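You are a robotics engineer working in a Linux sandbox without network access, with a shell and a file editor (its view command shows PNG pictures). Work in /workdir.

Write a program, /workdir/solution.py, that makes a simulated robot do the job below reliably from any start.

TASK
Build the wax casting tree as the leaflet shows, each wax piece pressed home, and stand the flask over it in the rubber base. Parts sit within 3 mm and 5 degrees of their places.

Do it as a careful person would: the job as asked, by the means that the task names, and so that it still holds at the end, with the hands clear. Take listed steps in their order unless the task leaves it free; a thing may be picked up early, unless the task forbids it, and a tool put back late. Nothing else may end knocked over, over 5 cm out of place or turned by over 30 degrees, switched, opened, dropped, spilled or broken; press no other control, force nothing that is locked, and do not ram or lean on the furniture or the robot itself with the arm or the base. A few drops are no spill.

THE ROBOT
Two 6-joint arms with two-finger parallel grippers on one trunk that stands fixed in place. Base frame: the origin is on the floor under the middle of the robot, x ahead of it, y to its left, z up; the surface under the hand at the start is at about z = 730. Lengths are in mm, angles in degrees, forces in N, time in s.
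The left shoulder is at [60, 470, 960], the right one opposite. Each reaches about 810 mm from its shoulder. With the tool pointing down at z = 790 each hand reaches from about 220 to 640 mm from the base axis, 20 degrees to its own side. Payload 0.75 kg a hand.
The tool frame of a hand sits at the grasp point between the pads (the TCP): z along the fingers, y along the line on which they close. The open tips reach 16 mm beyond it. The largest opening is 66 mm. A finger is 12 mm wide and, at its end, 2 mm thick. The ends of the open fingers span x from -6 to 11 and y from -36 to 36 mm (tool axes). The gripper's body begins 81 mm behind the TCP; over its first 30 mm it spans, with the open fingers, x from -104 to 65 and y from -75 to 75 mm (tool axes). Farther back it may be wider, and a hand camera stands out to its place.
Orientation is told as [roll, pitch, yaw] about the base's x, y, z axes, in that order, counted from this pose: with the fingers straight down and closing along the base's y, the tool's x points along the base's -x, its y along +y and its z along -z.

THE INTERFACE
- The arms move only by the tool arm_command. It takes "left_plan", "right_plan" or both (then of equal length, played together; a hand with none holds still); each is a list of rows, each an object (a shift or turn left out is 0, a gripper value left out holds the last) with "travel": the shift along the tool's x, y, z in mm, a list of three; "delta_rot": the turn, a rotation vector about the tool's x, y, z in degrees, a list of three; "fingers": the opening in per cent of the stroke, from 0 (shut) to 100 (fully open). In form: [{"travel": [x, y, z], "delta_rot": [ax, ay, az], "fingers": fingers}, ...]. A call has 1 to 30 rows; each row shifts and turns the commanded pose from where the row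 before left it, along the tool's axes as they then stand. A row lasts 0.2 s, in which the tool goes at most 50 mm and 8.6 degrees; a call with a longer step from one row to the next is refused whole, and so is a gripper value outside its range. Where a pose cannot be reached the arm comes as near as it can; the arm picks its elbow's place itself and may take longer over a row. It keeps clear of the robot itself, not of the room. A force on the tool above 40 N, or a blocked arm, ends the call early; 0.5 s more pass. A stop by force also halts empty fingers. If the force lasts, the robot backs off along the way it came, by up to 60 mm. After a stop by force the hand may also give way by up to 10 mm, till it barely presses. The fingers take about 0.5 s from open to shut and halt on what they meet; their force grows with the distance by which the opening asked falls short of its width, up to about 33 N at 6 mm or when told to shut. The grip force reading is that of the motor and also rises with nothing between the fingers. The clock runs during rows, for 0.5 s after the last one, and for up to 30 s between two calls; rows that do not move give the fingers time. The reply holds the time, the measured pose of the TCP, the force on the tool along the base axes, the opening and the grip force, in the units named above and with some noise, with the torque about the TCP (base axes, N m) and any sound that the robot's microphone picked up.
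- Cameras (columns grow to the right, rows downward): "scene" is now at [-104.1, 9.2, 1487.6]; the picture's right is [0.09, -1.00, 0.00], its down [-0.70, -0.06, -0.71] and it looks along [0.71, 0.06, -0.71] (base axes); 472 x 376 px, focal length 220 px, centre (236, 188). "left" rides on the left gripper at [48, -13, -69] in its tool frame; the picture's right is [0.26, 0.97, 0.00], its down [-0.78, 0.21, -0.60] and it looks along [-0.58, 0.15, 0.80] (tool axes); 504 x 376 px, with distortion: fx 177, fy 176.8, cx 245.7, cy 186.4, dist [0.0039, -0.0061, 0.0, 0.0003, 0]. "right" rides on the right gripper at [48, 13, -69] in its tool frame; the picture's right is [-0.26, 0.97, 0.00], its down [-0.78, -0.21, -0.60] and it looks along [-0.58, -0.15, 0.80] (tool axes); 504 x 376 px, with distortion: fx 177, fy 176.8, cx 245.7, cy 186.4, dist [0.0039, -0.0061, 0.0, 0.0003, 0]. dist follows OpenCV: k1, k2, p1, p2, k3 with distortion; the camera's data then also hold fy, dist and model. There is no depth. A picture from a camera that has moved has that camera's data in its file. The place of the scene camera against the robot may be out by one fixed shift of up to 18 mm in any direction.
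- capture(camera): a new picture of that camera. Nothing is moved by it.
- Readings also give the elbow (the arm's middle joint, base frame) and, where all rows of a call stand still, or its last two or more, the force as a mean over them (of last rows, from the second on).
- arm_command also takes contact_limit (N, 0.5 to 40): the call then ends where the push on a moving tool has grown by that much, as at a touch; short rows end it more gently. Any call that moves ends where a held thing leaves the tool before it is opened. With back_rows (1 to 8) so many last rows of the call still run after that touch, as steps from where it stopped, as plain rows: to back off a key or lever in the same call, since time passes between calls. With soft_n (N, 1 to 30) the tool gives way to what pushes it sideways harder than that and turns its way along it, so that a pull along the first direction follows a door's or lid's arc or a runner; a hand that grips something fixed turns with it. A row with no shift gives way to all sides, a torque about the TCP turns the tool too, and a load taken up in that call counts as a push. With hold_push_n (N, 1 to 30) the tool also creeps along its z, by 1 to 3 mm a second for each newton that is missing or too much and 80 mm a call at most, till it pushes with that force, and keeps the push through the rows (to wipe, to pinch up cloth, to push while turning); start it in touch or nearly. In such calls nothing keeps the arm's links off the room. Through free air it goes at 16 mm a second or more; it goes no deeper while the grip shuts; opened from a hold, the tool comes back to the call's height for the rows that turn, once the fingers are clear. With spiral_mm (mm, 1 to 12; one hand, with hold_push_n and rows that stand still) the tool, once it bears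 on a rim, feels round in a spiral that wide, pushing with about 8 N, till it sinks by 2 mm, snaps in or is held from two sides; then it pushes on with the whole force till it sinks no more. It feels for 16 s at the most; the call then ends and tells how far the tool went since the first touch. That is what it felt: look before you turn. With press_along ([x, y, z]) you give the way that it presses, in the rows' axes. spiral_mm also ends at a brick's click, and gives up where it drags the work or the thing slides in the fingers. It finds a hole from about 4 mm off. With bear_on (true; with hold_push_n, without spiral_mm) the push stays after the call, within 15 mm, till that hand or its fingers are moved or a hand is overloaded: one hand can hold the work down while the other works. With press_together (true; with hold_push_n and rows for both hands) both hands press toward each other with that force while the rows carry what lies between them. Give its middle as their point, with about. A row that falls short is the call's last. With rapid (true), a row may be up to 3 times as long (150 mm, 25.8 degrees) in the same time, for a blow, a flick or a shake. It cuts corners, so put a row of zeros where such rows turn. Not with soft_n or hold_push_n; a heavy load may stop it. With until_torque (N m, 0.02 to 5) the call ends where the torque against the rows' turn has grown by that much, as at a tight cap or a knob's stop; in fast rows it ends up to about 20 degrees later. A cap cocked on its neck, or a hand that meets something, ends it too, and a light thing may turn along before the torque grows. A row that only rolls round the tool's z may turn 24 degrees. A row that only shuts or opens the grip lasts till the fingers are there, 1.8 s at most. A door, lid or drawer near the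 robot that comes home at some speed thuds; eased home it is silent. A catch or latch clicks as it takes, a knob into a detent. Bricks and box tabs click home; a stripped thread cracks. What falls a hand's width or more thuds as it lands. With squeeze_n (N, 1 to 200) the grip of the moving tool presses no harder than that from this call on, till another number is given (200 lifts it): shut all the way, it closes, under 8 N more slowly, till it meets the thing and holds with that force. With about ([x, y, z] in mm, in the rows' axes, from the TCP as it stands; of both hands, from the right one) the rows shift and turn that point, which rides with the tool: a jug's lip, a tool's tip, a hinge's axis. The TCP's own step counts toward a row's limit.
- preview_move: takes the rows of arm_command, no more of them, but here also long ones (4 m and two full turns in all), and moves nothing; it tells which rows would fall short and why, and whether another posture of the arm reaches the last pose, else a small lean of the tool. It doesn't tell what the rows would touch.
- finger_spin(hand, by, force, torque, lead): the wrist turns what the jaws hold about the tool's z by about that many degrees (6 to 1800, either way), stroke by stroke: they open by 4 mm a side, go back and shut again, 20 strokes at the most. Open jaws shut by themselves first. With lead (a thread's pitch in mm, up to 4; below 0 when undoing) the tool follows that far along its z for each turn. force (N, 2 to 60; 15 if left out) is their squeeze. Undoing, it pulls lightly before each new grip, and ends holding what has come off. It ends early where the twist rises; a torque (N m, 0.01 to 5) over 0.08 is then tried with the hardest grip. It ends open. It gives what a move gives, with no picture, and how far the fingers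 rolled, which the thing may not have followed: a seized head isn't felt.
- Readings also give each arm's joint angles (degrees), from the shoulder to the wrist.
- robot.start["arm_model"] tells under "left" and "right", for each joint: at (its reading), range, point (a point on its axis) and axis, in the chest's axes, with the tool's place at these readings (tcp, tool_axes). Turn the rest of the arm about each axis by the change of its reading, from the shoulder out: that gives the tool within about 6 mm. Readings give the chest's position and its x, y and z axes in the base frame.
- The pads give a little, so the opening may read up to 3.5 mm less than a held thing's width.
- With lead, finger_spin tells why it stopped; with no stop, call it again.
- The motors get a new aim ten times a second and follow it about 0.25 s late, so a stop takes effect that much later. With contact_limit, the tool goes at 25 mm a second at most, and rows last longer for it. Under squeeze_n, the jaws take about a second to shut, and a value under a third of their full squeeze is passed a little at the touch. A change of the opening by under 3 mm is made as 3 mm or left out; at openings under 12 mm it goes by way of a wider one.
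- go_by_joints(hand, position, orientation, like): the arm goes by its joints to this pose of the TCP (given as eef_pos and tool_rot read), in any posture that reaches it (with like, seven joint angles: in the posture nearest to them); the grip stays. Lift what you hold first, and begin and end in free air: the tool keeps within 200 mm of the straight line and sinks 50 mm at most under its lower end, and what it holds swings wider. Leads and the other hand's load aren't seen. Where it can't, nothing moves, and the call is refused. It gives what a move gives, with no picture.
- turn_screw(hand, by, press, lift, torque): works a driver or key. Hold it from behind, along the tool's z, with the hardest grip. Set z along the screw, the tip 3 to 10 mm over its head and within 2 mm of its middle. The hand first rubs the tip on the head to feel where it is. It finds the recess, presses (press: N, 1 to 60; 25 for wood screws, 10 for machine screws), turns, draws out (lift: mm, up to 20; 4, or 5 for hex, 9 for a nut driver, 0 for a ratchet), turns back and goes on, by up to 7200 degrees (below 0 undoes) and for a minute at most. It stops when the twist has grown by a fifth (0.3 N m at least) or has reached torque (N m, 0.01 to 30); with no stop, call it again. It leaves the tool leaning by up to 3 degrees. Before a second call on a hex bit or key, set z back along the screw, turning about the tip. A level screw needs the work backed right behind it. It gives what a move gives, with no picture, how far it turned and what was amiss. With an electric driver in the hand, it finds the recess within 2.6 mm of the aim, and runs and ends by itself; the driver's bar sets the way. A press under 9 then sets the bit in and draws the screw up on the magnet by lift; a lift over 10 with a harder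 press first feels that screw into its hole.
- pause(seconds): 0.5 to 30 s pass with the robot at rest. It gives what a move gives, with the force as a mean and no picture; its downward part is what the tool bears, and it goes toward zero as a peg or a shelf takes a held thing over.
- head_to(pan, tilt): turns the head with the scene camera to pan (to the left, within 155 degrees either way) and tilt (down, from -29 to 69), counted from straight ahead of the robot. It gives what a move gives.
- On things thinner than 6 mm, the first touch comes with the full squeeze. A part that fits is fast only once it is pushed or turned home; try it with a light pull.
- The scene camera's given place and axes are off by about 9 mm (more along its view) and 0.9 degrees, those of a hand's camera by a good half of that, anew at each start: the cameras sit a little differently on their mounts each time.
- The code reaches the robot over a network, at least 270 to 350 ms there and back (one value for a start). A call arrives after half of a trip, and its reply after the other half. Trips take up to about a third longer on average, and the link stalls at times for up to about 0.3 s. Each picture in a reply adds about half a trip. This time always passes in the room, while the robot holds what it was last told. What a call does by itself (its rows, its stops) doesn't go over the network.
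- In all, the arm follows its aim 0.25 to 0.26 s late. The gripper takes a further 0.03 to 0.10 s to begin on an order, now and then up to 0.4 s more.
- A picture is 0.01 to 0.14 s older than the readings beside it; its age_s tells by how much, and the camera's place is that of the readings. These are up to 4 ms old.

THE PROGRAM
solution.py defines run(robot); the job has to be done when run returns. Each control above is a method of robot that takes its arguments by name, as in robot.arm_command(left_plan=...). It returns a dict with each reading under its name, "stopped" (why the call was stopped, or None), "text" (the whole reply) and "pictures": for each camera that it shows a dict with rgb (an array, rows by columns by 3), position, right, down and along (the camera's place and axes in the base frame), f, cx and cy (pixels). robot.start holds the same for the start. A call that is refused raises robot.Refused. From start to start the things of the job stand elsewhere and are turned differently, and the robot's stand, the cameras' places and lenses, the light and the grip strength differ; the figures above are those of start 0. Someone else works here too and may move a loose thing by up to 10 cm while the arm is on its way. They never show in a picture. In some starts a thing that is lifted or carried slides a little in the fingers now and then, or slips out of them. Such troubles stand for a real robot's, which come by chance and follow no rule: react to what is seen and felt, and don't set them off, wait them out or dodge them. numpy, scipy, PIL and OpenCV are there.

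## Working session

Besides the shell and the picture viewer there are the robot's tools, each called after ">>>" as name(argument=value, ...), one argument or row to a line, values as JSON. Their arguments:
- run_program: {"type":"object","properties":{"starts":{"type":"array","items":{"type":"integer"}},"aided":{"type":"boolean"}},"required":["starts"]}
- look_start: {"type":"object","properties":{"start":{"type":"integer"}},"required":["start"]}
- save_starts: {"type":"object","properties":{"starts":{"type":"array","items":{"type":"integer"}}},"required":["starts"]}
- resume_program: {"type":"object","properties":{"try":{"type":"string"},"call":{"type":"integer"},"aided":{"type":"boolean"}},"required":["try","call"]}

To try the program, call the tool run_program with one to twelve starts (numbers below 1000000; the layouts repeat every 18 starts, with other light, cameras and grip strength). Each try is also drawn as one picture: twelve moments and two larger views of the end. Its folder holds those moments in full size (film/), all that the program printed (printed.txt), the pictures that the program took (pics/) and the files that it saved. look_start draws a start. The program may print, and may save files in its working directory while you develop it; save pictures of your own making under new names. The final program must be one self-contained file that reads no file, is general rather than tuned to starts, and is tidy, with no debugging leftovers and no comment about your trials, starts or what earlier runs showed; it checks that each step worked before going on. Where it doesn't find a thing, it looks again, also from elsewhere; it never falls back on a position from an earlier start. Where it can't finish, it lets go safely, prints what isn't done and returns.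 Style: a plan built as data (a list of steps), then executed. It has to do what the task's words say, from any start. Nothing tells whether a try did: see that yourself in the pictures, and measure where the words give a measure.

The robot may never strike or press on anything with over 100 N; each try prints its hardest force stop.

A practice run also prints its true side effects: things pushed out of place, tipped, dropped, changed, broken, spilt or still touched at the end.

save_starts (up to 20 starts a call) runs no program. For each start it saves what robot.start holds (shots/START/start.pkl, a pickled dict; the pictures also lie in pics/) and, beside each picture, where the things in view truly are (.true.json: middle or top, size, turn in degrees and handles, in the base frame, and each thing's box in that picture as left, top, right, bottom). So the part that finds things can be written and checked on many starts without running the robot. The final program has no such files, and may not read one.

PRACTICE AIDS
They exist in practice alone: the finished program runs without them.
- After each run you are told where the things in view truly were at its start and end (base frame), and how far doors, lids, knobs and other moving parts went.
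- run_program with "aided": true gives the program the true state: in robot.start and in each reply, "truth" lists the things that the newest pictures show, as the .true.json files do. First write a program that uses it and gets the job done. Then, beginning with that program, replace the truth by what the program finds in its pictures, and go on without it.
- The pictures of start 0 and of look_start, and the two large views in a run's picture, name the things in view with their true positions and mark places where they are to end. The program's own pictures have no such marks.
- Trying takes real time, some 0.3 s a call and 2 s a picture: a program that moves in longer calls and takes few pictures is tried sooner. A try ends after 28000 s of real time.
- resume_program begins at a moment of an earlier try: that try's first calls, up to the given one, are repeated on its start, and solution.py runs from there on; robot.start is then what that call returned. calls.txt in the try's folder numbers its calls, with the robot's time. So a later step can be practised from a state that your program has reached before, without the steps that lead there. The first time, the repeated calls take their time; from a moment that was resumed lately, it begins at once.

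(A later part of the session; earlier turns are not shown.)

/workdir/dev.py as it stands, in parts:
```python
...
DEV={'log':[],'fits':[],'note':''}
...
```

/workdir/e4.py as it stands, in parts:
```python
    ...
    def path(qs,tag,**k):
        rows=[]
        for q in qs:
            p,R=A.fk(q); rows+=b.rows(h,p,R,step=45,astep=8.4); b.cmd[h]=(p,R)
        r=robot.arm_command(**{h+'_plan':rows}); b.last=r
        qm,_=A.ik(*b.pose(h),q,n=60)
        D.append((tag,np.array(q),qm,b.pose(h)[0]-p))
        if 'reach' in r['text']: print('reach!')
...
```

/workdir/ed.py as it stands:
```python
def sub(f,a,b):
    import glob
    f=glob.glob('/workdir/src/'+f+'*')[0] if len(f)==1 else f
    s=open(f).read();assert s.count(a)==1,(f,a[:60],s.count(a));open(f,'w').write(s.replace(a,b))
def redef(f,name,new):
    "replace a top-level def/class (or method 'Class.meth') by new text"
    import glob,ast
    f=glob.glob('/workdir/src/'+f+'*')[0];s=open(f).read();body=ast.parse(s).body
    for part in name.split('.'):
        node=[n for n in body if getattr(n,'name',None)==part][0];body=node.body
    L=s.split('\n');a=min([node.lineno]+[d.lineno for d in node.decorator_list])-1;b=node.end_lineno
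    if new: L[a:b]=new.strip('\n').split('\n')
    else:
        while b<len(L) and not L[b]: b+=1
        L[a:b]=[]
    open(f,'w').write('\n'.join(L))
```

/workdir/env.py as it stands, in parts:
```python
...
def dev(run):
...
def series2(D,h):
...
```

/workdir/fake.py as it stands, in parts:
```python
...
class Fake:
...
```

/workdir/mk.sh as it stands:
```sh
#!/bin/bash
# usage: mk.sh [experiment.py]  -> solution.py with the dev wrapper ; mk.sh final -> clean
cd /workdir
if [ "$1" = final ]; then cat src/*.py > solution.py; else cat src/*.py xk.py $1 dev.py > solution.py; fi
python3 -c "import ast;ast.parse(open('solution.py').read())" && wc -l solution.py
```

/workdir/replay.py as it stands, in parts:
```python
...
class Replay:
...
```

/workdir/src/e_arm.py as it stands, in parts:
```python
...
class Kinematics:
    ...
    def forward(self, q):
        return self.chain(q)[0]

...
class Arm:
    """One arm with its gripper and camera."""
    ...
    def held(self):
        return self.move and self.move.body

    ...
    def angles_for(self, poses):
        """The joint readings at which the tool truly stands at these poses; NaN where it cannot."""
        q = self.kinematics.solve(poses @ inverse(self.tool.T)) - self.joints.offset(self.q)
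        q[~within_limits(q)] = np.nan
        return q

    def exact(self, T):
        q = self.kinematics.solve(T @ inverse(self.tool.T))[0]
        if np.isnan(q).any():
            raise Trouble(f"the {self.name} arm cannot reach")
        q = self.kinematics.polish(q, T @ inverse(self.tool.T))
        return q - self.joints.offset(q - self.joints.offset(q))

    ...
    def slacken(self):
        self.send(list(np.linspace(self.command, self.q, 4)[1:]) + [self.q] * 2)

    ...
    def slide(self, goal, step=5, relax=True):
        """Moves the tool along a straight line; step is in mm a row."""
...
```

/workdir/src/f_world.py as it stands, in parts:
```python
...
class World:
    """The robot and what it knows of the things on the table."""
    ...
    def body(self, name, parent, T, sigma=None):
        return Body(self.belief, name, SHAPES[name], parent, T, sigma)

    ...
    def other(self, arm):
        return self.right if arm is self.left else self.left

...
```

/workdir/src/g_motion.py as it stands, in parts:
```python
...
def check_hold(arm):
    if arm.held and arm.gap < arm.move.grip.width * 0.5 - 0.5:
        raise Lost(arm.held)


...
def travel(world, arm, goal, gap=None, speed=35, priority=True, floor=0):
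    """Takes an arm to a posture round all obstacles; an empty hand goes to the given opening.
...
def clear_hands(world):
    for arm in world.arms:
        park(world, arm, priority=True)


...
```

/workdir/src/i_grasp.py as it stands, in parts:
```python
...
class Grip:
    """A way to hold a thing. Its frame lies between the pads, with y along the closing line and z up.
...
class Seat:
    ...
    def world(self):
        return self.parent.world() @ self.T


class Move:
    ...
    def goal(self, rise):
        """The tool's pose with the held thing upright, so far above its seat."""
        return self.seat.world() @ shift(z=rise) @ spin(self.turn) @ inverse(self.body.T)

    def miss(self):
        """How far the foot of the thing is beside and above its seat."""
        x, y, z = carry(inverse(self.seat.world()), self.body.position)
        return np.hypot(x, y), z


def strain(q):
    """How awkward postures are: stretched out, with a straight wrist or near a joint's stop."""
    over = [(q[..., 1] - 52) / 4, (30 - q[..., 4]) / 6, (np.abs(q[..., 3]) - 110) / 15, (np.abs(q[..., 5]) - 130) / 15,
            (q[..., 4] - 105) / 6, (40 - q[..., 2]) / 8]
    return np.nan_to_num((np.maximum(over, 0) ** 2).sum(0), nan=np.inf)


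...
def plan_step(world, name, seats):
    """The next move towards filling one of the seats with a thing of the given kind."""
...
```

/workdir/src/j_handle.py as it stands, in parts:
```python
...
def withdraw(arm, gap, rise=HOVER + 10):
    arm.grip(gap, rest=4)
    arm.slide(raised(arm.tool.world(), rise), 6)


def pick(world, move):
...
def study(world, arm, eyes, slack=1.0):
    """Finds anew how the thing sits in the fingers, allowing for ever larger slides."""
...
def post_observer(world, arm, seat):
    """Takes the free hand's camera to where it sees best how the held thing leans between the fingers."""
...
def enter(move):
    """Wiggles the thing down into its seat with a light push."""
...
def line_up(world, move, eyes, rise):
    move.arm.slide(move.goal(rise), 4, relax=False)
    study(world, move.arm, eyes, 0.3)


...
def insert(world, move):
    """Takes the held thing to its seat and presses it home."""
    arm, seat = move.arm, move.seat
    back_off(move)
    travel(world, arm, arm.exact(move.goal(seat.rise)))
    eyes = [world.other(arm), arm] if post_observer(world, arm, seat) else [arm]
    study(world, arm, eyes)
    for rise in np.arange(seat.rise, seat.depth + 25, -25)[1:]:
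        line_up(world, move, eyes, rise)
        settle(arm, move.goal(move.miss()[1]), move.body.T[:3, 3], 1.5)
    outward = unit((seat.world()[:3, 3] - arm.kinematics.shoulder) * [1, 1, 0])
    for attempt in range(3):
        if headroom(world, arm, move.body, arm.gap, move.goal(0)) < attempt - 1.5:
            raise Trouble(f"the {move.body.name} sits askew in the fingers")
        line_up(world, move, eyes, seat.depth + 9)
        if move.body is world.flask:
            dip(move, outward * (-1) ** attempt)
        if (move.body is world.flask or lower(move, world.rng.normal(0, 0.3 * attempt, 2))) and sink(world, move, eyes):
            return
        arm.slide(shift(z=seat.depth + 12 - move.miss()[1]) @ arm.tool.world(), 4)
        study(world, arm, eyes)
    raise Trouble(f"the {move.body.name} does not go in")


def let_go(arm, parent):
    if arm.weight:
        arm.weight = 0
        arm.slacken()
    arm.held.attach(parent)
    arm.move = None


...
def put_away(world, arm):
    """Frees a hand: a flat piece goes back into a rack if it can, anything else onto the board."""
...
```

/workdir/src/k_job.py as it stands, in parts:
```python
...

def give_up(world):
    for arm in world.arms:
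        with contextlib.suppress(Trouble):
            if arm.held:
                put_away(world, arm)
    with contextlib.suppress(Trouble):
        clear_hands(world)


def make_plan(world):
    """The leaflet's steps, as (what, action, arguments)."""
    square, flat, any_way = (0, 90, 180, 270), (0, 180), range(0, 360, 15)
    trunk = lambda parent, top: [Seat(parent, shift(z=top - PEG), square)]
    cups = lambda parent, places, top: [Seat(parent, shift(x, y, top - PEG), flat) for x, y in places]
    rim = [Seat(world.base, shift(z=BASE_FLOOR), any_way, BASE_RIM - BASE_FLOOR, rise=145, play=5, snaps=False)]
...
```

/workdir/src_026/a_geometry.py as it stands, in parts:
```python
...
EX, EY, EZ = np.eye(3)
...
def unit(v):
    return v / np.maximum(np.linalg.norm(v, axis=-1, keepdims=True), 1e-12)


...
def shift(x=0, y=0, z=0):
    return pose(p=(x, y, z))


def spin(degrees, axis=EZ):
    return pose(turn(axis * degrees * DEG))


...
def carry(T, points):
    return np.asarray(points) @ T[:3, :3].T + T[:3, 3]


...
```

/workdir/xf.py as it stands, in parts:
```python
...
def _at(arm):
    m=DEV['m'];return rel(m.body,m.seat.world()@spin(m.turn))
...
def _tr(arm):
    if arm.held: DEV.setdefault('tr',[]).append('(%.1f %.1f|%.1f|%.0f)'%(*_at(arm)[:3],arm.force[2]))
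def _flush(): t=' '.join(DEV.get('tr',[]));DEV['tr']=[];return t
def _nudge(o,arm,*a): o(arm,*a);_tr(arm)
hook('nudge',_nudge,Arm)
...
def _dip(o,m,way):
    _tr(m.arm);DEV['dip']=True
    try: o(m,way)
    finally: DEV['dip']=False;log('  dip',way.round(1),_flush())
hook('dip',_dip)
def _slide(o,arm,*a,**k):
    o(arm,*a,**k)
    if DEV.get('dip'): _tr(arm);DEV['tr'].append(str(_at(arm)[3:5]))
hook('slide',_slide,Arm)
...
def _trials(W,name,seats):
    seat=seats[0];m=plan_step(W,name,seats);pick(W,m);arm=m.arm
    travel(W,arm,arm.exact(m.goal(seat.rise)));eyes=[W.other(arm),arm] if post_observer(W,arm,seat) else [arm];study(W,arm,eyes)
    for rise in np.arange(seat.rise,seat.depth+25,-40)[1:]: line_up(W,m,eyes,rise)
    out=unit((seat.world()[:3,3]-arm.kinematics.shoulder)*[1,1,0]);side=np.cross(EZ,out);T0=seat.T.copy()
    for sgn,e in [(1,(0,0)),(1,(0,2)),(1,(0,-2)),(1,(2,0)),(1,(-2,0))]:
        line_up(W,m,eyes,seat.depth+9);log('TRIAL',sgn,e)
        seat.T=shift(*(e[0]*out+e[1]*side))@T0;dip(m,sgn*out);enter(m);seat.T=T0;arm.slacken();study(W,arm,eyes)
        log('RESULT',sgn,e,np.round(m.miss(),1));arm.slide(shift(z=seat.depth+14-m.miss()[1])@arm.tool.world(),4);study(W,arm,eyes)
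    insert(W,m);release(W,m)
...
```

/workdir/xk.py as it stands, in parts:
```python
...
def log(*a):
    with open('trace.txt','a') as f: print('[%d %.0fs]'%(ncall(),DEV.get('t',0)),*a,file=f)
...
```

```bash
cd /workdir && cat > e12.py <<'EOF'
from ed import *
redef('j','dip','''
def dip(move, side):
    """Hooks the lowest edge of the tilted flask into the rim, draws it against that and rights it.

    It tilts away from the shoulder or towards it. The arm's bias is learnt while the flask is still in the air.
    """
    arm, seat, bias = move.arm, move.seat, np.zeros(3)
    way = side * unit((seat.world()[:3, 3] - arm.kinematics.shoulder) * [1, 1, 0])
    for tilt, aside, rise in ((5, -4.5, 14), (5, -4.5, 7), (5, -4.5, -1.5), (5, 2, -3), (0, 0.5, -6)):
        foot = carry(seat.world(), (seat.depth + rise) * EZ)
        tip = shift(*foot + aside * way - bias) @ spin(tilt, np.cross(EZ, way)) @ shift(*-foot)
        arm.slide(tip @ move.goal(seat.depth + rise), 1.5 + tilt / 10, relax=False)
        check_hold(arm)
        if rise > 0:
            bias += arm.held.position - foot - aside * way
''')
sub('j','''    outward = unit((seat.world()[:3, 3] - arm.kinematics.shoulder) * [1, 1, 0])
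''','')
sub('j','dip(move, outward * (-1) ** attempt)','dip(move, (-1) ** attempt)')
sub('xf.py',"log('  dip',way.round(1),_flush())","log('  dip',way,_flush())")
sub('xt.py',"log('  dip',way.round(1),_flush())","log('  dip',way,_flush())")
sub('xf.py',"dip(m,sgn*out)","dip(m,sgn)")
sub('xf.py','[(1,(0,0)),(1,(0,2)),(1,(0,-2)),(1,(2,0)),(1,(-2,0))]','[(1,(0,0)),(-1,(0,0)),(1,(0,1.5)),(-1,(0,-1.5)),(1,(1.5,0)),(-1,(-1.5,0))]')
for f in ('xf.py','xt.py'):
    sub(f,"""    if arm.held: DEV.setdefault('tr',[]).append('(%.1f %.1f|%.1f|%.0f)'%(*_at(arm)[:3],arm.force[2]))""",
    """    if arm.held:
        m=DEV['m'];u=unit((m.seat.world()[:3,3]-arm.kinematics.shoulder)*[1,1,0]);d=m.body.position-m.seat.world()[:3,3]
        DEV.setdefault('tr',[]).append('(%.1f %.1f|%.1f|%.0f)'%(d@u,d@np.cross(EZ,u),_at(arm)[2],arm.force[2]))""")
    sub(f,"DEV['tr'].append(str(_at(arm)[3:5]))","DEV['tr'].append('%.1f°'%np.hypot(*_at(arm)[3:5]))")
redef('k','give_up','''
def give_up(world):
    """Puts down what the hands hold, if need be where it is, and takes them clear."""
    for arm in world.arms:
        with contextlib.suppress(Trouble):
            if arm.held:
                put_away(world, arm)
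        with contextlib.suppress(Trouble):
            if arm.held:
                let_go(arm, world.board)
                withdraw(arm, arm.gap + 10)
    with contextlib.suppress(Trouble):
        clear_hands(world)
''')
EOF
python3 e12.py; ./mk.sh xf.py
```

```text
2209 solution.py
```

>>> run_program(
  starts=[24,33],
  aided=true,
)

```text
start 24: the program ran to its end; ended at 236 s after 81 calls; force stops 4, the hardest at 40 N; side effects: none; picture: runs/029_start24/film.png
truly, at the start (base frame, mm): steel casting flask middle [609.0, -260.0, 809.0], turned -171.0 degrees; red wax tier middle [601.0, -111.0, 762.0], turned 17.0 degrees; green wax tier middle [442.0, 68.0, 766.0], turned 78.0 degrees; beeswax ring middle [460.0, 310.0, 762.0], turned -90.0 degrees; beeswax ring middle [460.0, 260.0, 762.0], turned -90.0 degrees; beeswax ring middle [460.0, 210.0, 762.0], turned -90.0 degrees; beeswax ring middle [460.0, 160.0, 762.0], turned -90.0 degrees; beeswax leaf middle [550.0, 310.0, 765.0], turned -90.0 degrees; beeswax leaf middle [550.0, 260.0, 765.0], turned -90.0 degrees; beeswax leaf middle [550.0, 210.0, 765.0], turned -90.0 degrees; beeswax leaf middle [550.0, 160.0, 765.0], turned -90.0 degrees; beeswax fan middle [640.0, 210.0, 764.0], turned -90.0 degrees; rubber sprue base middle [570.0, 20.0, 750.0], turned -90.0 degrees; casting kit board middle [550.0, 20.0, 741.0], turned -90.0 degrees
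truly, at the end (base frame, mm): steel casting flask middle [571.0, -144.0, 784.0], turned -2.0 degrees; red wax tier middle [637.0, -174.0, 759.0], turned -15.0 degrees; green wax tier middle [442.0, 68.0, 766.0], turned 78.0 degrees; beeswax leaf middle [550.0, 210.0, 765.0], turned -90.0 degrees; beeswax leaf middle [550.0, 160.0, 765.0], turned -90.0 degrees; beeswax fan middle [640.0, 210.0, 764.0], turned -90.0 degrees; striped cloth middle [565.0, 513.0, 757.0], its own corners [[664.0, 561.0, 748.0], [696.0, 516.0, 744.0], [475.0, 395.0, 730.0], [469.0, 564.0, 730.0]], 29% lying open
Done: find the board.
Done: find the tiers and the flask.
  ! call 70 stopped in row 5 (right hand): the force on the tool passed its limit at 40 N (the readings are from after the stop); the commanded pose is now the measured one ['stopped in row 5 (right hand): the force on the tool passed its limit at 40 N (the readings are from after the stop); the commanded pose is now the measured one']
Giving up: the right arm was stopped. Not done: trials; take the hands clear.
  ! call 71 stopped in row 20 (right hand): the arm was blocked; the commanded pose is now the measured one ['stopped in row 20 (right hand): the arm was blocked; the commanded pose is now the measured one']
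  ! call 74 stopped in row 6 (right hand): the force on the tool passed its limit at 40 N (the readings are from after the stop); the commanded pose is now the measured one ['stopped in row 6 (right hand): the force on the tool passed its limit at 40 N (the readings are from after the stop); the commanded pose is now the measured one']
  ! call 75 stopped in row 4 (right hand): the force on the tool passed its limit at 40 N (the readings are from after the stop); the commanded pose is now the measured one ['stopped in row 4 (right hand): the force on the tool passed its limit at 40 N (the readings are from after the stop); the commanded pose is now the measured one']
  ! call 76 stopped in row 4 (right hand): the force on the tool passed its limit at 40 N (the readings are from after the stop); the commanded pose is now the measured one ['stopped in row 4 (right hand): the force on the tool passed its limit at 40 N (the readings are from after the stop); the commanded pose is now the measured one']

start 33: the program ran to its end; ended at 484 s after 192 calls; force stops 0; side effects: none; picture: runs/029_start33/film.png
truly, at the start (base frame, mm): steel casting flask middle [337.0, -150.0, 809.0], turned -25.0 degrees; red wax tier middle [441.0, -370.0, 762.0], turned 153.0 degrees; green wax tier middle [577.0, -210.0, 766.0], turned 137.0 degrees; beeswax ring middle [360.0, 160.0, 762.0], turned -90.0 degrees; beeswax ring middle [360.0, 110.0, 762.0], turned -90.0 degrees; beeswax ring middle [360.0, 60.0, 762.0], turned -90.0 degrees; beeswax ring middle [360.0, 10.0, 762.0], turned -90.0 degrees; beeswax leaf middle [450.0, 160.0, 765.0], turned -90.0 degrees; beeswax leaf middle [450.0, 110.0, 765.0], turned -90.0 degrees; beeswax leaf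 middle [450.0, 60.0, 765.0], turned -90.0 degrees; beeswax leaf middle [450.0, 10.0, 765.0], turned -90.0 degrees; beeswax fan middle [540.0, 60.0, 764.0], turned -90.0 degrees; rubber sprue base middle [470.0, -130.0, 750.0], turned -90.0 degrees; casting kit board middle [450.0, -130.0, 741.0], turned -90.0 degrees; striped cloth middle [465.0, 363.0, 757.0], its own corners [[564.0, 411.0, 748.0], [596.0, 366.0, 744.0], [375.0, 245.0, 730.0], [369.0, 414.0, 730.0]], 29% lying open; casting tree leaflet middle [728.0, -130.0, 863.0], turned -90.0 degrees
truly, at the end (base frame, mm): steel casting flask middle [472.0, -129.0, 817.0], turned -60.0 degrees; red wax tier middle [441.0, -370.0, 762.0], turned 153.0 degrees; green wax tier middle [523.0, -224.0, 764.0], turned -176.0 degrees; beeswax ring middle [360.0, 10.0, 762.0], turned -90.0 degrees; beeswax leaf middle [450.0, 10.0, 765.0], turned -90.0 degrees; striped cloth middle [465.0, 363.0, 757.0], its own corners [[564.0, 411.0, 748.0], [596.0, 366.0, 744.0], [375.0, 245.0, 730.0], [369.0, 414.0, 730.0]], 29% lying open; cloth box middle [400.0, 715.0, 755.0], turned -90.0 degrees; cedar lid middle [647.0, 715.0, 748.0], turned -90.0 degrees; rubber sprue base middle [471.0, -130.0, 750.0], turned -89.0 degrees; casting kit board middle [450.0, -130.0, 741.0], turned -90.0 degrees
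Done: find the board.
Done: find the tiers and the flask.
Done: trials.
Done: take the hands clear.
```

```bash
cd /workdir && for s in 24 33; do grep -E "dip|enter|RESULT|TROUBLE|released" runs/029_start$s/trace.txt | cut -c1-220; grep study runs/029_start$s/trace.txt | tail -1 | cut -c1-200; done
```

```text
[57 170s]   dip 1 (4.3 3.6|28.1|2) (-0.2 1.1|32.5|-5) 4.3° (-6.7 -0.6|10.6|-6) 4.7° (-3.8 0.3|19.5|-3) 4.5° (3.8 -0.1|18.1|-4) 4.3° (2.5 2.2|10.8|-7) 0.8°
[60 181s]   enter None 4~: (3.1 1.7|11.0|2) 4~: (2.0 1.1|15.3|-4) 5~: (-0.2 1.2|10.7|2) []
[63 183s] RESULT 1 (0, 0) [ 9.4 12.3]
[70 198s]   TROUBLE the right arm was stopped
[70 198s]   dip -1 (4.1 -0.1|27.2|-4)
[71 203s]   TROUBLE the right arm was stopped
[76 218s]   TROUBLE the right arm finds no free way
[69 194s]   study 11 sup 0.64/239 f1.00 at [-2.7  3.  27.2  0.2  1.1 -0.3] sd [0.17 0.23 0.15] slip [-1.3  0.6 -2.1  3.2 -3.7 -0.5]
[67 206s]   dip 1 (2.9 -2.9|25.1|1) (-2.7 -0.6|27.4|-7) 4.4° (-3.8 -1.2|19.8|0) 4.6° (-6.0 1.1|11.0|1) 4.8° (0.6 1.1|9.1|-6) 4.6° (-1.9 0.6|3.9|-5) 0.4°
[68 209s]   enter None 4~: (2.4 1.1|-1.0|-0) []
[71 211s] RESULT 1 (0, 0) [1.4 2. ]
[82 240s]   dip -1 (1.9 -0.4|20.4|-4) (4.9 -1.3|26.1|-5) 4.8° (6.7 0.0|20.2|-3) 5.6° (4.1 0.7|11.7|1) 5.5° (-1.8 -0.4|9.0|-6) 5.6° (-0.7 -0.1|9.1|-5) 0.4°
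[84 247s]   enter None 4~: (0.0 -0.6|3.5|-3) 4~: (0.5 -0.3|0.3|-6) []
[87 249s] RESULT -1 (0, 0) [1.2 2. ]
[98 276s]   dip 1 (2.5 -0.3|22.0|1) (-3.4 -1.3|28.6|-7) 4.9° (-3.8 -0.0|16.7|-0) 4.8° (-3.7 1.0|12.4|-6) 4.6° (0.3 0.5|11.9|-6) 4.7° (-0.1 -0.5|3.4|-5) 0.2°
[99 279s]   enter None 4~: (0.2 -0.3|-1.2|-0) []
[102 281s] RESULT 1 (0, 1.5) [1.1 0.9]
[113 309s]   dip -1 (1.4 0.4|20.5|-5) (5.9 -0.3|26.6|-5) 5.2° (5.8 -1.8|21.1|1) 5.5° (3.1 1.8|10.5|0) 5.6° (-1.6 2.1|8.4|-5) 5.5° (-1.5 1.5|6.6|-5) 0.4°
[114 313s]   enter None 4~: (-0.9 0.5|0.0|-4) []
[117 314s] RESULT -1 (0, -1.5) [1.4 1.2]
[128 342s]   dip 1 (1.0 -1.6|23.9|-4) (-3.3 -2.0|28.6|-7) 4.6° (-3.6 2.5|18.8|-1) 4.5° (-4.6 -2.3|9.8|-3) 4.6° (0.9 -1.3|10.4|-4) 4.5° (1.7 -1.0|8.6|-2) 0.7°
[130 349s]   enter None 4~: (-1.0 -1.1|4.5|-3) 4~: (-0.7 -0.3|1.9|-5) []
[133 351s] RESULT 1 (1.5, 0) [1.3 3.6]
[144 378s]   dip -1 (2.8 -2.7|20.4|-5) (5.3 -2.3|26.3|-5) 4.9° (6.8 -0.4|18.9|0) 5.6° (3.7 3.1|11.9|-2) 5.6° (-1.7 2.2|14.0|-4) 6.0° (-1.4 1.9|9.8|-4) 0.3°
[145 382s]   enter None 4~: (-1.1 -0.0|2.1|-4) []
[148 384s] RESULT -1 (-1.5, 0) [1.6 3.3]
[182 456s]   dip 1 (0.4 0.2|120.5|2) (0.0 -0.2|96.6|-7) (0.4 -0.5|73.4|-8) (-0.0 -1.4|50.8|-7) (0.2 -0.6|50.3|-7) (1.5 -4.1|25.2|2) (-3.0 -1.7|28.3|-7) 4.7° (-3.8 0.1|18.3|1) 4.6° (-4.4 1.8|11.4|-1) 4.5° (1.9 1.6|12.9|-4
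[183 460s]   enter None 4~: (2.4 0.6|-1.0|-3) []
[190 471s]  released flask at [   0.2    0.8   -0.    -0.     0.1 -150.2] sup 0.73/160 base [ 0.6  0.8  0.2  0.1 -0.  -0.2]
[186 461s]   study 11 sup 0.76/215 f1.00 at [-1.1  0.3  0.7  0.2 -0.4 -0.2] sd [0.18 0.21 0.15] slip [-4.8  0.4 -2.1  1.9  1.4  4.5]
```

```bash
cd /workdir && python3 - <<'EOF'
from env import *
D=dev('029_start24');S=series2(D,'right')
for i,q,c,F,M in zip(S['i'],S['q'],S['c'],S['F'],S['M']):
    if 46<=i<=72: print(i,len(D['log'][i][1].get('right_plan',[])),'q',q.round(1),'c-q',(c-q).round(1),'F',F.round(0),'L',D['log'][i][2]['left_force'])
print(D['log'][70][2]['text'][:600]);print(D['log'][70][1]['right_plan'][:6])
EOF
```

```text
47 14 q [ 42.4  45.   53.   24.9  37.4 -32.5] c-q [ 0.1 -0.3  0.1 -0.1 -0.3 -0.7] F [4. 2. 1.] L [1.3, -0.4, -1.3]
50 17 q [ 42.5  47.3  56.6  28.9  32.  -37.4] c-q [ 0.1 -0.2  0.5 -0.4 -0.9 -0.5] F [2. 2. 2.] L [1.7, 0.4, -0.2]
53 10 q [ 42.7  52.2  43.9  20.5  43.5 -27.7] c-q [ 0.  -0.3 -0.2 -0.1 -0.3 -0.7] F [-20. -19.  -5.] L [-0.5, 0.6, -0.6]
54 15 q [ 42.5  51.8  48.6  22.2  39.9 -30. ] c-q [-0.2 -3.  -0.2  0.  -0.1 -0.7] F [22. 20. -6.] L [0.4, -0.3, -0.3]
55 5 q [ 42.5  51.9  46.7  21.9  41.5 -29.7] c-q [-0.1 -0.1 -0.4 -0.3 -0.5 -0.2] F [-12. -10.  -3.] L [0.3, -0.3, -0.6]
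56 10 q [ 42.5  54.5  42.2  21.   43.2 -28.3] c-q [ 0.2 -0.4  0.  -0.1 -0.6 -0.6] F [-19. -18.  -4.] L [-0.2, -0.6, 0.7]
57 18 q [ 42.6  48.2  58.3  30.3  29.7 -39.2] c-q [ 0.1 -3.   0.4 -0.3 -0.6 -0.4] F [20. 17. -7.] L [0.4, -0.1, -0.6]
58 14 q [ 42.6  48.8  56.7  28.8  30.9 -37.4] c-q [-0.1 -0.3  0.7  0.  -0.7 -0.9] F [-11.  -9.   2.] L [0.5, 0.4, -0.1]
59 14 q [ 42.5  47.7  58.2  29.7  30.1 -38.5] c-q [ 0.1 -1.6 -0.  -0.4 -0.3 -0.1] F [ 7.  5. -4.] L [1.3, 0.4, 1.3]
60 14 q [ 42.5  48.5  57.2  28.8  31.2 -37.3] c-q [ 0.2  0.  -0.  -0.5 -0.4 -0.2] F [-5. -5.  2.] L [-0.2, -0.3, -0.1]
61 5 q [ 42.4  48.5  57.   29.3  31.3 -37.5] c-q [-0.  -1.5 -0.1 -0.4 -0.8 -0.2] F [-4. -3. -5.] L [0.5, 0.1, -0.2]
64 8 q [ 42.4  48.4  55.9  29.   32.4 -36.2] c-q [-0.1 -2.4 -0.2 -0.7 -0.2 -0. ] F [12. 11. -6.] L [0.6, -0.2, -0.7]
67 7 q [ 43.1  48.4  53.   20.2  35.7 -28.6] c-q [ 0.2 -0.5 -0.3 -0.3 -0.3 -0.3] F [-17. -16.  -4.] L [0.1, -1.0, 0.3]
70 10 q [ 43.1  48.3  57.9  23.1  31.  -31.3] c-q [ 0.3 -6.9  5.2  3.6 -5.8 -5.5] F [-7. -6. -3.] L [-0.1, 0.1, -0.2]
71 30 q [ 43.2  48.3  51.1  17.5  41.  -24.1] c-q [-0.1 -4.  -9.2 -2.3  8.4  2.4] F [6. 4. 0.] L [0.6, 0.1, -0.2]
72 30 q [ 43.1  51.9  21.6  12.5  66.  -16.1] c-q [ 0.  -0.6  0.4  0.  -0.3 -0.2] F [-10.  -9.  -7.] L [-0.4, -0.6, -0.5]
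time_s: 198.4
left_eef_pos: [498.1, 67.4, 827.2]
left_tool_rot: [4.0, -50.7, -32.5]
left_force: [-0.1, 0.1, -0.2]
left_torque: [0.02, 0.0, 0.04]
left_finger_gap: 66.0
left_grasp_force: 0.1
left_joint angles: [47.9, 37.7, 0.0, 96.0, -99.2, 16.0, 109.6]
left_elbow: [215.2, 299.1, 1161.0]
right_eef_pos: [535.7, 30.5, 892.1]
right_tool_rot: [0.3, -46.0, 59.0]
right_force: [-7.1, -5.8, -2.9]
right_torque: [0.25, -0.12, -0.04]
right_finger_gap: 2.5
right_grasp_force: 32.4
right_joint angles: [43.1, 48.2, 0.0, 58.1, 23.1, 30.8, -31.3]
right_elbow: [252.2, -290.0, 1114.8]
right joints allow a turn abo
[{'travel': [-22.4, -1.2, -21.7], 'delta_rot': [0.7688929553261789, -3.6191210798833042, -0.2481616642193385]}, {'travel': [1.4, 0.7, -0.7], 'delta_rot': [0.19456538725932734, -0.6268044391715987, -0.233870730994745]}, {'travel': [1.4, 0.7, -0.7], 'delta_rot': [0.19252133186140247, -0.6278679566855291, -0.23533809820089738]}, {'travel': [1.4, 0.7, -0.7], 'delta_rot': [0.1902529067499411, -0.629213548309825, -0.2367300000011894]}, {'travel': [1.4, 0.7, -0.7], 'delta_rot': [0.18771685866598536, -0.6309013268424948, -0.2380663574511845]}, {'travel': [1.3, 0.8, -0.8], 'delta_rot': [0.18486402979229, -0.6330110876065443, -0.23936460426183367]}]
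```

```bash
cd /workdir && cat replay.py | cut -c1-240; cat t66.py | cut -c1-240 | head -20
```

```text
from env import *
import cProfile,pstats
class Done(BaseException): pass
class Replay:
    class Refused(Exception): pass
    def __init__(s,run,upto): s.log=dev(run)['log'];s.start=s.log[0][2];s.i=0;s.upto=upto
    def __getattr__(s,n):
        def f(**k):
            s.i+=1
            if s.i>=min(s.upto,len(s.log)) or s.log[s.i][0]!=n: print('stop at',s.i,n);raise Done
            return s.log[s.i][2]
        return f
if __name__=='__main__':
    r=Replay(sys.argv[1],int(sys.argv[2]));p=cProfile.Profile();p.enable()
    try: run(r)
    except Done: pass
    p.disable();pstats.Stats(p).sort_stats('cumtime').print_stats(28)
# record the world before each study of a logged run
from replay import *
import env,types,io
G=env.__dict__
def named():
    d={'class:'+k:v for k,v in G.items() if isinstance(v,(type,types.FunctionType))}
    d.update({'shape:'+k:v for k,v in SHAPES.items()});d.update({'f%d'%i:v for i,v in enumerate(FINGERS+FINGER_COVERS+[HOUSING,LINK])});d['PARKED']=PARKED;return d
def dumps(W,*more):
    ids={id(v):k for k,v in named().items()};ids[id(W.robot)]='robot'
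    class P(pickle.Pickler):
        def persistent_id(s,o): return ids.get(id(o))
    b=io.BytesIO();P(b).dump((W,*more));return b.getvalue()
def loads(b,robot):
    d={**named(),'robot':robot}
    class U(pickle.Unpickler):
        def persistent_load(s,k): return d.get(k)
    return U(io.BytesIO(b)).load()
if __name__=='__main__':
  for run_ in sys.argv[1:]:
    r=Replay(run_,10000);out=[];o=G['study']
```

```bash
cd /workdir && cat > t72.py <<'EOF'
from replay import *
import env
G=env.__dict__
def go(run_,a,b,h='right'):
    r=Replay(run_,b);S=series2(dev(run_),h);C=dict(zip(S['i'],S['c']));o=Arm.follow
    def follow(s,path,gap=None,relax=True):
        q0=s.q.copy();d=o(s,path,gap,relax)
        if r.i>=a and s.name==h:
            e=s.kinematics.forward(s.q)[:3,3]-s.kinematics.forward(path[-1])[:3,3];u=unit((s.tool.position-s.kinematics.shoulder)*[1,1,0])
            J=[1,2,4];print(r.i,'dq',(path[-1]-q0)[J].round(1),'err',(s.q-path[-1])[J].round(2),'tcp %.1f %.1f'%(e@u,e[2]),'belief-true',(s.command+s.droop-C[r.i])[J].round(2),'lag',s.lag[J].round(2),'c-q-droop',(C[r.i]-s.q-s.droop)[J].round(2))
        return d
    Arm.follow=follow
    try:
        W=World(r);p=make_plan(W)
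        for w,f,x in p[:2]: f(W,*x)
        seats=p[-2][2][1];seat=seats[0];m=plan_step(W,'flask',seats);pick(W,m);arm=m.arm
        travel(W,arm,arm.exact(m.goal(seat.rise)));eyes=[W.other(arm),arm] if post_observer(W,arm,seat) else [arm];study(W,arm,eyes)
        for rise in np.arange(seat.rise,seat.depth+25,-40)[1:]: line_up(W,m,eyes,rise)
        for sg in (1,-1):
            line_up(W,m,eyes,seat.depth+9);dip(m,sg);enter(m);arm.slacken();study(W,arm,eyes);arm.slide(shift(z=seat.depth+14-m.miss()[1])@arm.tool.world(),4);study(W,arm,eyes)
    except (Done,Trouble): pass
    Arm.follow=o
go('029_start24',20,70);go('029_start33',30,90)
EOF
OMP_NUM_THREADS=1 python3 t72.py
```

```text
25 dq [ 55.4 -52.2 -22.1] err [0.32 0.13 0.19] tcp -1.8 -4.7 belief-true [ 0.26 -0.53  0.36] lag [ 0.53 -0.27  0.1 ] c-q-droop [-0.24  0.34 -0.43]
27 dq [  6.7 -20.4  29.6] err [0.35 0.04 0.03] tcp -1.1 -4.4 belief-true [ 0.55 -0.71  0.45] lag [-0.21  0.09 -0.16] c-q-droop [-0.84  0.72 -0.53]
30 dq [-23.4  32.4 -11.8] err [ 0.05  0.48 -0.03] tcp -1.4 -3.1 belief-true [ 0.31 -0.29  0.16] lag [-0.19 -0.07 -0.11] c-q-droop [-0.42 -0.02 -0.19]
32 dq [ 3.5  3.6 -4.2] err [-0.11  0.3  -0.48] tcp 0.4 -0.2 belief-true [ 0.31 -0.04 -0.06] lag [0.18 0.21 0.03] c-q-droop [-0.17 -0.06  0.37]
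34 dq [ 1.6  0.9 -1. ] err [-0.   -0.2  -0.03] tcp 0.8 1.1 belief-true [ 0.43 -0.15 -0.01] lag [ 0.31 -0.09  0.2 ] c-q-droop [-0.29  0.23  0.11]
38 dq [-2.1 -1.2  1.8] err [ 0.15  0.29 -0.35] tcp -0.2 -3.0 belief-true [ 0.44 -0.17  0.01] lag [-0.25 -0.1  -0.22] c-q-droop [-0.6  -0.12  0.33]
40 dq [  3.1 -31.2  -1.1] err [-0.29 -0.54  0.6 ] tcp -1.0 5.6 belief-true [ 0.87 -0.78  0.71] lag [0.91 0.14 0.34] c-q-droop [-0.34  1.18 -0.94]
44 dq [-0.6  9.5 -8.5] err [-0.2   0.67 -0.48] tcp -0.5 -1.4 belief-true [ 0.57 -0.11  0.51] lag [0.08 0.43 0.17] c-q-droop [-0.32  0.08 -0.27]
47 dq [ 1.   5.4 -6.2] err [-0.12 -0.18 -0.55] tcp 2.0 4.3 belief-true [0.44 0.12 0.41] lag [1.37 0.51 0.14] c-q-droop [ 0.56  0.38 -0.06]
50 dq [ 2.5  4.3 -5.6] err [-0.11 -0.76  0.13] tcp 2.7 7.4 belief-true [0.35 0.3  0.32] lag [1.61 0.54 0.13] c-q-droop [ 0.66  0.77 -0.65]
53 dq [  5.  -12.   11.7] err [-0.05 -0.81 -0.05] tcp 2.6 6.5 belief-true [0.37 0.3  0.31] lag [ 1.61 -0.04  0.57] c-q-droop [ 0.57  0.11 -0.05]
54 dq [-0.6  4.7 -2.9] err [ 0.25  0.05 -0.72] tcp 1.5 -1.8 belief-true [0.5  0.26 0.2 ] lag [-1.48  0.33  0.14] c-q-droop [-2.14  0.02  0.16]
55 dq [ 0.4 -1.4  1.3] err [-0.28 -0.56  0.32] tcp 1.4 7.1 belief-true [0.47 0.29 0.3 ] lag [1.21 0.02 0.24] c-q-droop [ 0.7  -0.17 -0.28]
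56 dq [ 2.5 -3.5  1.4] err [-0.02 -1.05  0.33] tcp 2.5 7.3 belief-true [0.46 0.34 0.27] lag [ 1.55 -0.03  0.48] c-q-droop [ 0.47  0.29 -0.39]
57 dq [ -6.5  16.7 -13.3] err [ 0.18 -0.56 -0.21] tcp 2.7 3.1 belief-true [0.62 0.03 0.44] lag [-1.37  0.46  0.25] c-q-droop [-2.18  0.68 -0.34]
64 dq [-0.9 -1.   1.7] err [ 0.9  -0.13 -0.52] tcp 1.3 -8.1 belief-true [0.69 0.08 0.36] lag [-0.78  0.3   0.31] c-q-droop [-1.54  0.11  0.09]
67 dq [ 0.4 -2.7  3.5] err [-0.18 -0.5  -0.16] tcp 2.2 6.1 belief-true [0.67 0.11 0.35] lag [ 1.42 -0.13  0.59] c-q-droop [0.39 0.01 0.  ]
stop at 70 arm_command
31 dq [-32.4  10.8  25.8] err [-0.75  0.3  -0.1 ] tcp -1.5 3.5 belief-true [0.26 0.18 0.01] lag [ 0.23 -0.02  0.26] c-q-droop [ 0.28 -0.36  0.15]
33 dq [ 14.5  23.9 -49.8] err [ 0.11 -0.44  0.07] tcp 3.0 1.5 belief-true [ 0.01  0.06 -0.54] lag [-0.1   0.18 -0.04] c-q-droop [-0.12  0.27  0.48]
36 dq [ 4.9 -5.7 23.3] err [ 0.15 -0.16  0.45] tcp 0.5 0.3 belief-true [ 0.47 -0.02  0.64] lag [ 0.17 -0.15  0.13] c-q-droop [-0.48  0.05 -0.86]
39 dq [-13.4 -16.3  11.1] err [ 0.68 -0.41  0.28] tcp 1.6 -2.5 belief-true [-0.32 -0.09 -0.11] lag [-0.02  0.13 -0.26] c-q-droop [-0.1   0.39 -0.16]
41 dq [ 5.4  3.3 -7.2] err [0.28 0.   0.14] tcp -0.3 -1.8 belief-true [-0.19 -0.04 -0.01] lag [0.05 0.18 0.14] c-q-droop [ 0.04  0.12 -0.02]
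43 dq [ 1.7  1.2 -2.8] err [0.01 0.28 0.12] tcp -1.8 -1.5 belief-true [-0.17  0.    0.14] lag [ 0.03 -0.17  0.25] c-q-droop [ 0.18 -0.23 -0.11]
48 dq [-2.5 -1.9  4.2] err [-0.04  0.23 -0.24] tcp -0.4 -0.6 belief-true [-0.12  0.06  0.2 ] lag [ 0.14 -0.02  0.37] c-q-droop [ 0.2  -0.21  0.09]
50 dq [ 23.8 -64.1  45.1] err [-0.05 -0.7   0.28] tcp 0.5 4.2 belief-true [ 0.33 -0.26  0.4 ] lag [ 1.05 -0.17  0.41] c-q-droop [ 0.13  0.59 -0.39]
54 dq [ 0.8  7.4 -6.1] err [-0.26  0.13 -0.57] tcp 1.3 2.1 belief-true [0.3  0.01 0.13] lag [ 1.28  0.43 -0.13] c-q-droop [0.91 0.27 0.04]
57 dq [ 0.1  7.9 -7.1] err [-0.02 -0.3   0.06] tcp 1.0 2.2 belief-true [ 0.33 -0.06  0.17] lag [ 1.04  0.37 -0.11] c-q-droop [ 0.63  0.57 -0.37]
60 dq [ 1.6  5.9 -6.7] err [-0.48  0.13 -0.26] tcp 1.0 4.7 belief-true [0.22 0.08 0.06] lag [ 1.16  0.42 -0.14] c-q-droop [ 1.06  0.19 -0.08]
63 dq [  6.2 -11.4  10.3] err [-0.42  0.4  -0.65] tcp 1.1 2.3 belief-true [ 0.15  0.33 -0.17] lag [ 1.16 -0.26  0.31] c-q-droop [ 1.1  -0.92  0.82]
64 dq [ 0.2  1.6 -1.2] err [-0.05 -0.27 -0.06] tcp 1.6 2.5 belief-true [ 0.24  0.2  -0.13] lag [ 1.13  0.35 -0.07] c-q-droop [0.77 0.29 0.02]
65 dq [ 0.3  1.6 -1.4] err [-0.15 -0.2   0.14] tcp 0.6 2.8 belief-true [ 0.24  0.14 -0.06] lag [ 1.    0.4  -0.18] c-q-droop [ 0.78  0.33 -0.22]
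66 dq [ 1.9 -2.8  1. ] err [-0.38  0.29 -0.26] tcp 0.3 2.6 belief-true [ 0.23  0.32 -0.14] lag [ 1.25 -0.27  0.26] c-q-droop [ 1.03 -0.82  0.52]
67 dq [ -6.7  13.2 -10.4] err [ 0.09 -0.1   0.04] tcp 0.5 0.1 belief-true [ 0.25  0.22 -0.05] lag [-1.62  0.36 -0.1 ] c-q-droop [-1.84  0.17 -0.14]
72 dq [-1.3 -2.4  3.5] err [ 0.28 -0.11 -0.09] tcp 0.7 -1.8 belief-true [0.28 0.19 0.02] lag [-0.2   0.01  0.28] c-q-droop [-0.53 -0.11  0.14]
75 dq [-0.8  2.2 -1.5] err [ 0.07  0.02 -0.28] tcp 0.9 -0.4 belief-true [ 0.26  0.21 -0.04] lag [-1.61  0.38 -0.1 ] c-q-droop [-1.84  0.11  0.04]
78 dq [-5.1  8.3 -7. ] err [ 0.26 -0.45  0.3 ] tcp 1.1 0.2 belief-true [0.37 0.04 0.16] lag [-1.52  0.42 -0.07] c-q-droop [-2.03  0.59 -0.49]
79 dq [ 0.   1.3 -1.4] err [-0.11  0.06 -0.41] tcp 1.4 1.5 belief-true [0.31 0.13 0.03] lag [-0.78  0.44 -0.07] c-q-droop [-1.01  0.19  0.07]
80 dq [ 0.3  1.6 -1.3] err [-0.23 -0.04 -0.2 ] tcp 1.2 2.9 belief-true [ 0.28  0.19 -0.  ] lag [ 1.08  0.48 -0.07] c-q-droop [ 0.82  0.21 -0.02]
81 dq [-0.9  2.3 -0.8] err [-0.17  0.21 -0.53] tcp 1.3 1.5 belief-true [ 0.25  0.32 -0.12] lag [-1.43  0.47  0.  ] c-q-droop [-1.62 -0.07  0.32]
82 dq [  6.1 -10.7   9. ] err [-0.26 -0.36  0.12] tcp 1.7 4.9 belief-true [ 0.24  0.29 -0.05] lag [ 1.21 -0.3   0.36] c-q-droop [ 0.93 -0.44  0.25]
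88 dq [-1.3 -2.4  3.4] err [ 0.27 -0.09  0.01] tcp 0.3 -2.0 belief-true [0.19 0.19 0.03] lag [-0.42 -0.13  0.18] c-q-droop [-0.53 -0.18  0.03]
stop at 90 capture
```

```bash
cd /workdir && cat > t73.py <<'EOF'
from fake import *
r=Fake(6);W=World(r)
for b in ((570,20),(570,-30),(470,70)):
  for arm in W.arms:
    out=[]
    for tilt in (20,30,40,50,60):
        g=Grip(shift(43.3,0,131+tilt/12)@spin(90),tilt,2.8,28,0,(1,1,1),bite=9);g2=Grip(shift(43.3,0,131+tilt/12)@spin(-90),tilt,2.8,28,0,(1,1,1),bite=9)
        P=np.array([shift(*b,747)@spin(a)@h.hold for a in range(0,360,15) for h in (g,g2)])
        q0,q1=arm.angles_for(P),arm.angles_for(shift(z=145)@P);c=np.maximum(strain(q0),strain(q1));i=c.argmin();j=np.nanargmax(np.where(c<c[i]+3,q1[:,2],0))
        out.append('t%d c%.0f e%.0f/%.0f b%.0f (e%.0f/%.0f)'%(tilt,c[i],q0[i,2],q1[i,2],q0[i,4],q0[j,2],q1[j,2]))
    print(b,arm.name,' | '.join(out))
EOF
python3 t73.py; python3 - <<'EOF'
from env import *
for run_,h in (('026_start29','right'),('026_start22','right'),('026_start38','left'),('029_start24','right')):
    S=series2(dev(run_),h);F=np.linalg.norm(S['F'],axis=1);e=S['q'][:,2]
    print(run_,' '.join('%d:%.0f'%(a,F[(e>=a)&(e<a+10)].max(initial=0)) for a in range(20,120,10)))
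EOF
```

```text
(570, 20) left t20 cinf enan/nan bnan (enan/nan) | t30 cinf enan/nan bnan (enan/nan) | t40 c0 e61/39 b36 (e61/39) | t50 c0 e64/48 b46 (e72/58) | t60 c0 e71/59 b44 (e79/68)
(570, 20) right t20 cinf enan/nan bnan (enan/nan) | t30 cinf enan/nan bnan (enan/nan) | t40 cinf enan/nan bnan (enan/nan) | t50 c0 e59/40 b36 (e62/44) | t60 c0 e67/54 b33 (e68/56)
(570, -30) left t20 cinf enan/nan bnan (enan/nan) | t30 cinf enan/nan bnan (enan/nan) | t40 cinf enan/nan bnan (enan/nan) | t50 c0 e59/39 b26 (e59/39) | t60 c0 e65/52 b31 (e65/52)
(570, -30) right t20 cinf enan/nan bnan (enan/nan) | t30 cinf enan/nan bnan (enan/nan) | t40 c0 e62/40 b33 (e64/44) | t50 c0 e71/56 b37 (e75/61) | t60 c0 e63/50 b35 (e81/71)
(470, 70) left t20 c0 e67/42 b56 (e78/58) | t30 c0 e71/50 b50 (e88/71) | t40 c0 e68/49 b55 (e97/83) | t50 c0 e74/59 b53 (e103/91) | t60 c0 e78/68 b54 (e108/99)
(470, 70) right t20 cinf enan/nan bnan (enan/nan) | t30 cinf enan/nan bnan (enan/nan) | t40 c0 e62/40 b38 (e62/40) | t50 c0 e68/52 b41 (e73/58) | t60 c0 e64/51 b31 (e80/70)
026_start29 20:0 30:0 40:20 50:25 60:23 70:19 80:19 90:15 100:42 110:40
026_start22 20:0 30:0 40:18 50:20 60:19 70:19 80:20 90:23 100:7 110:9
026_start38 20:0 30:0 40:15 50:0 60:21 70:24 80:21 90:14 100:11 110:13
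029_start24 20:15 30:23 40:30 50:27 60:10 70:5 80:0 90:2 100:4 110:0
```

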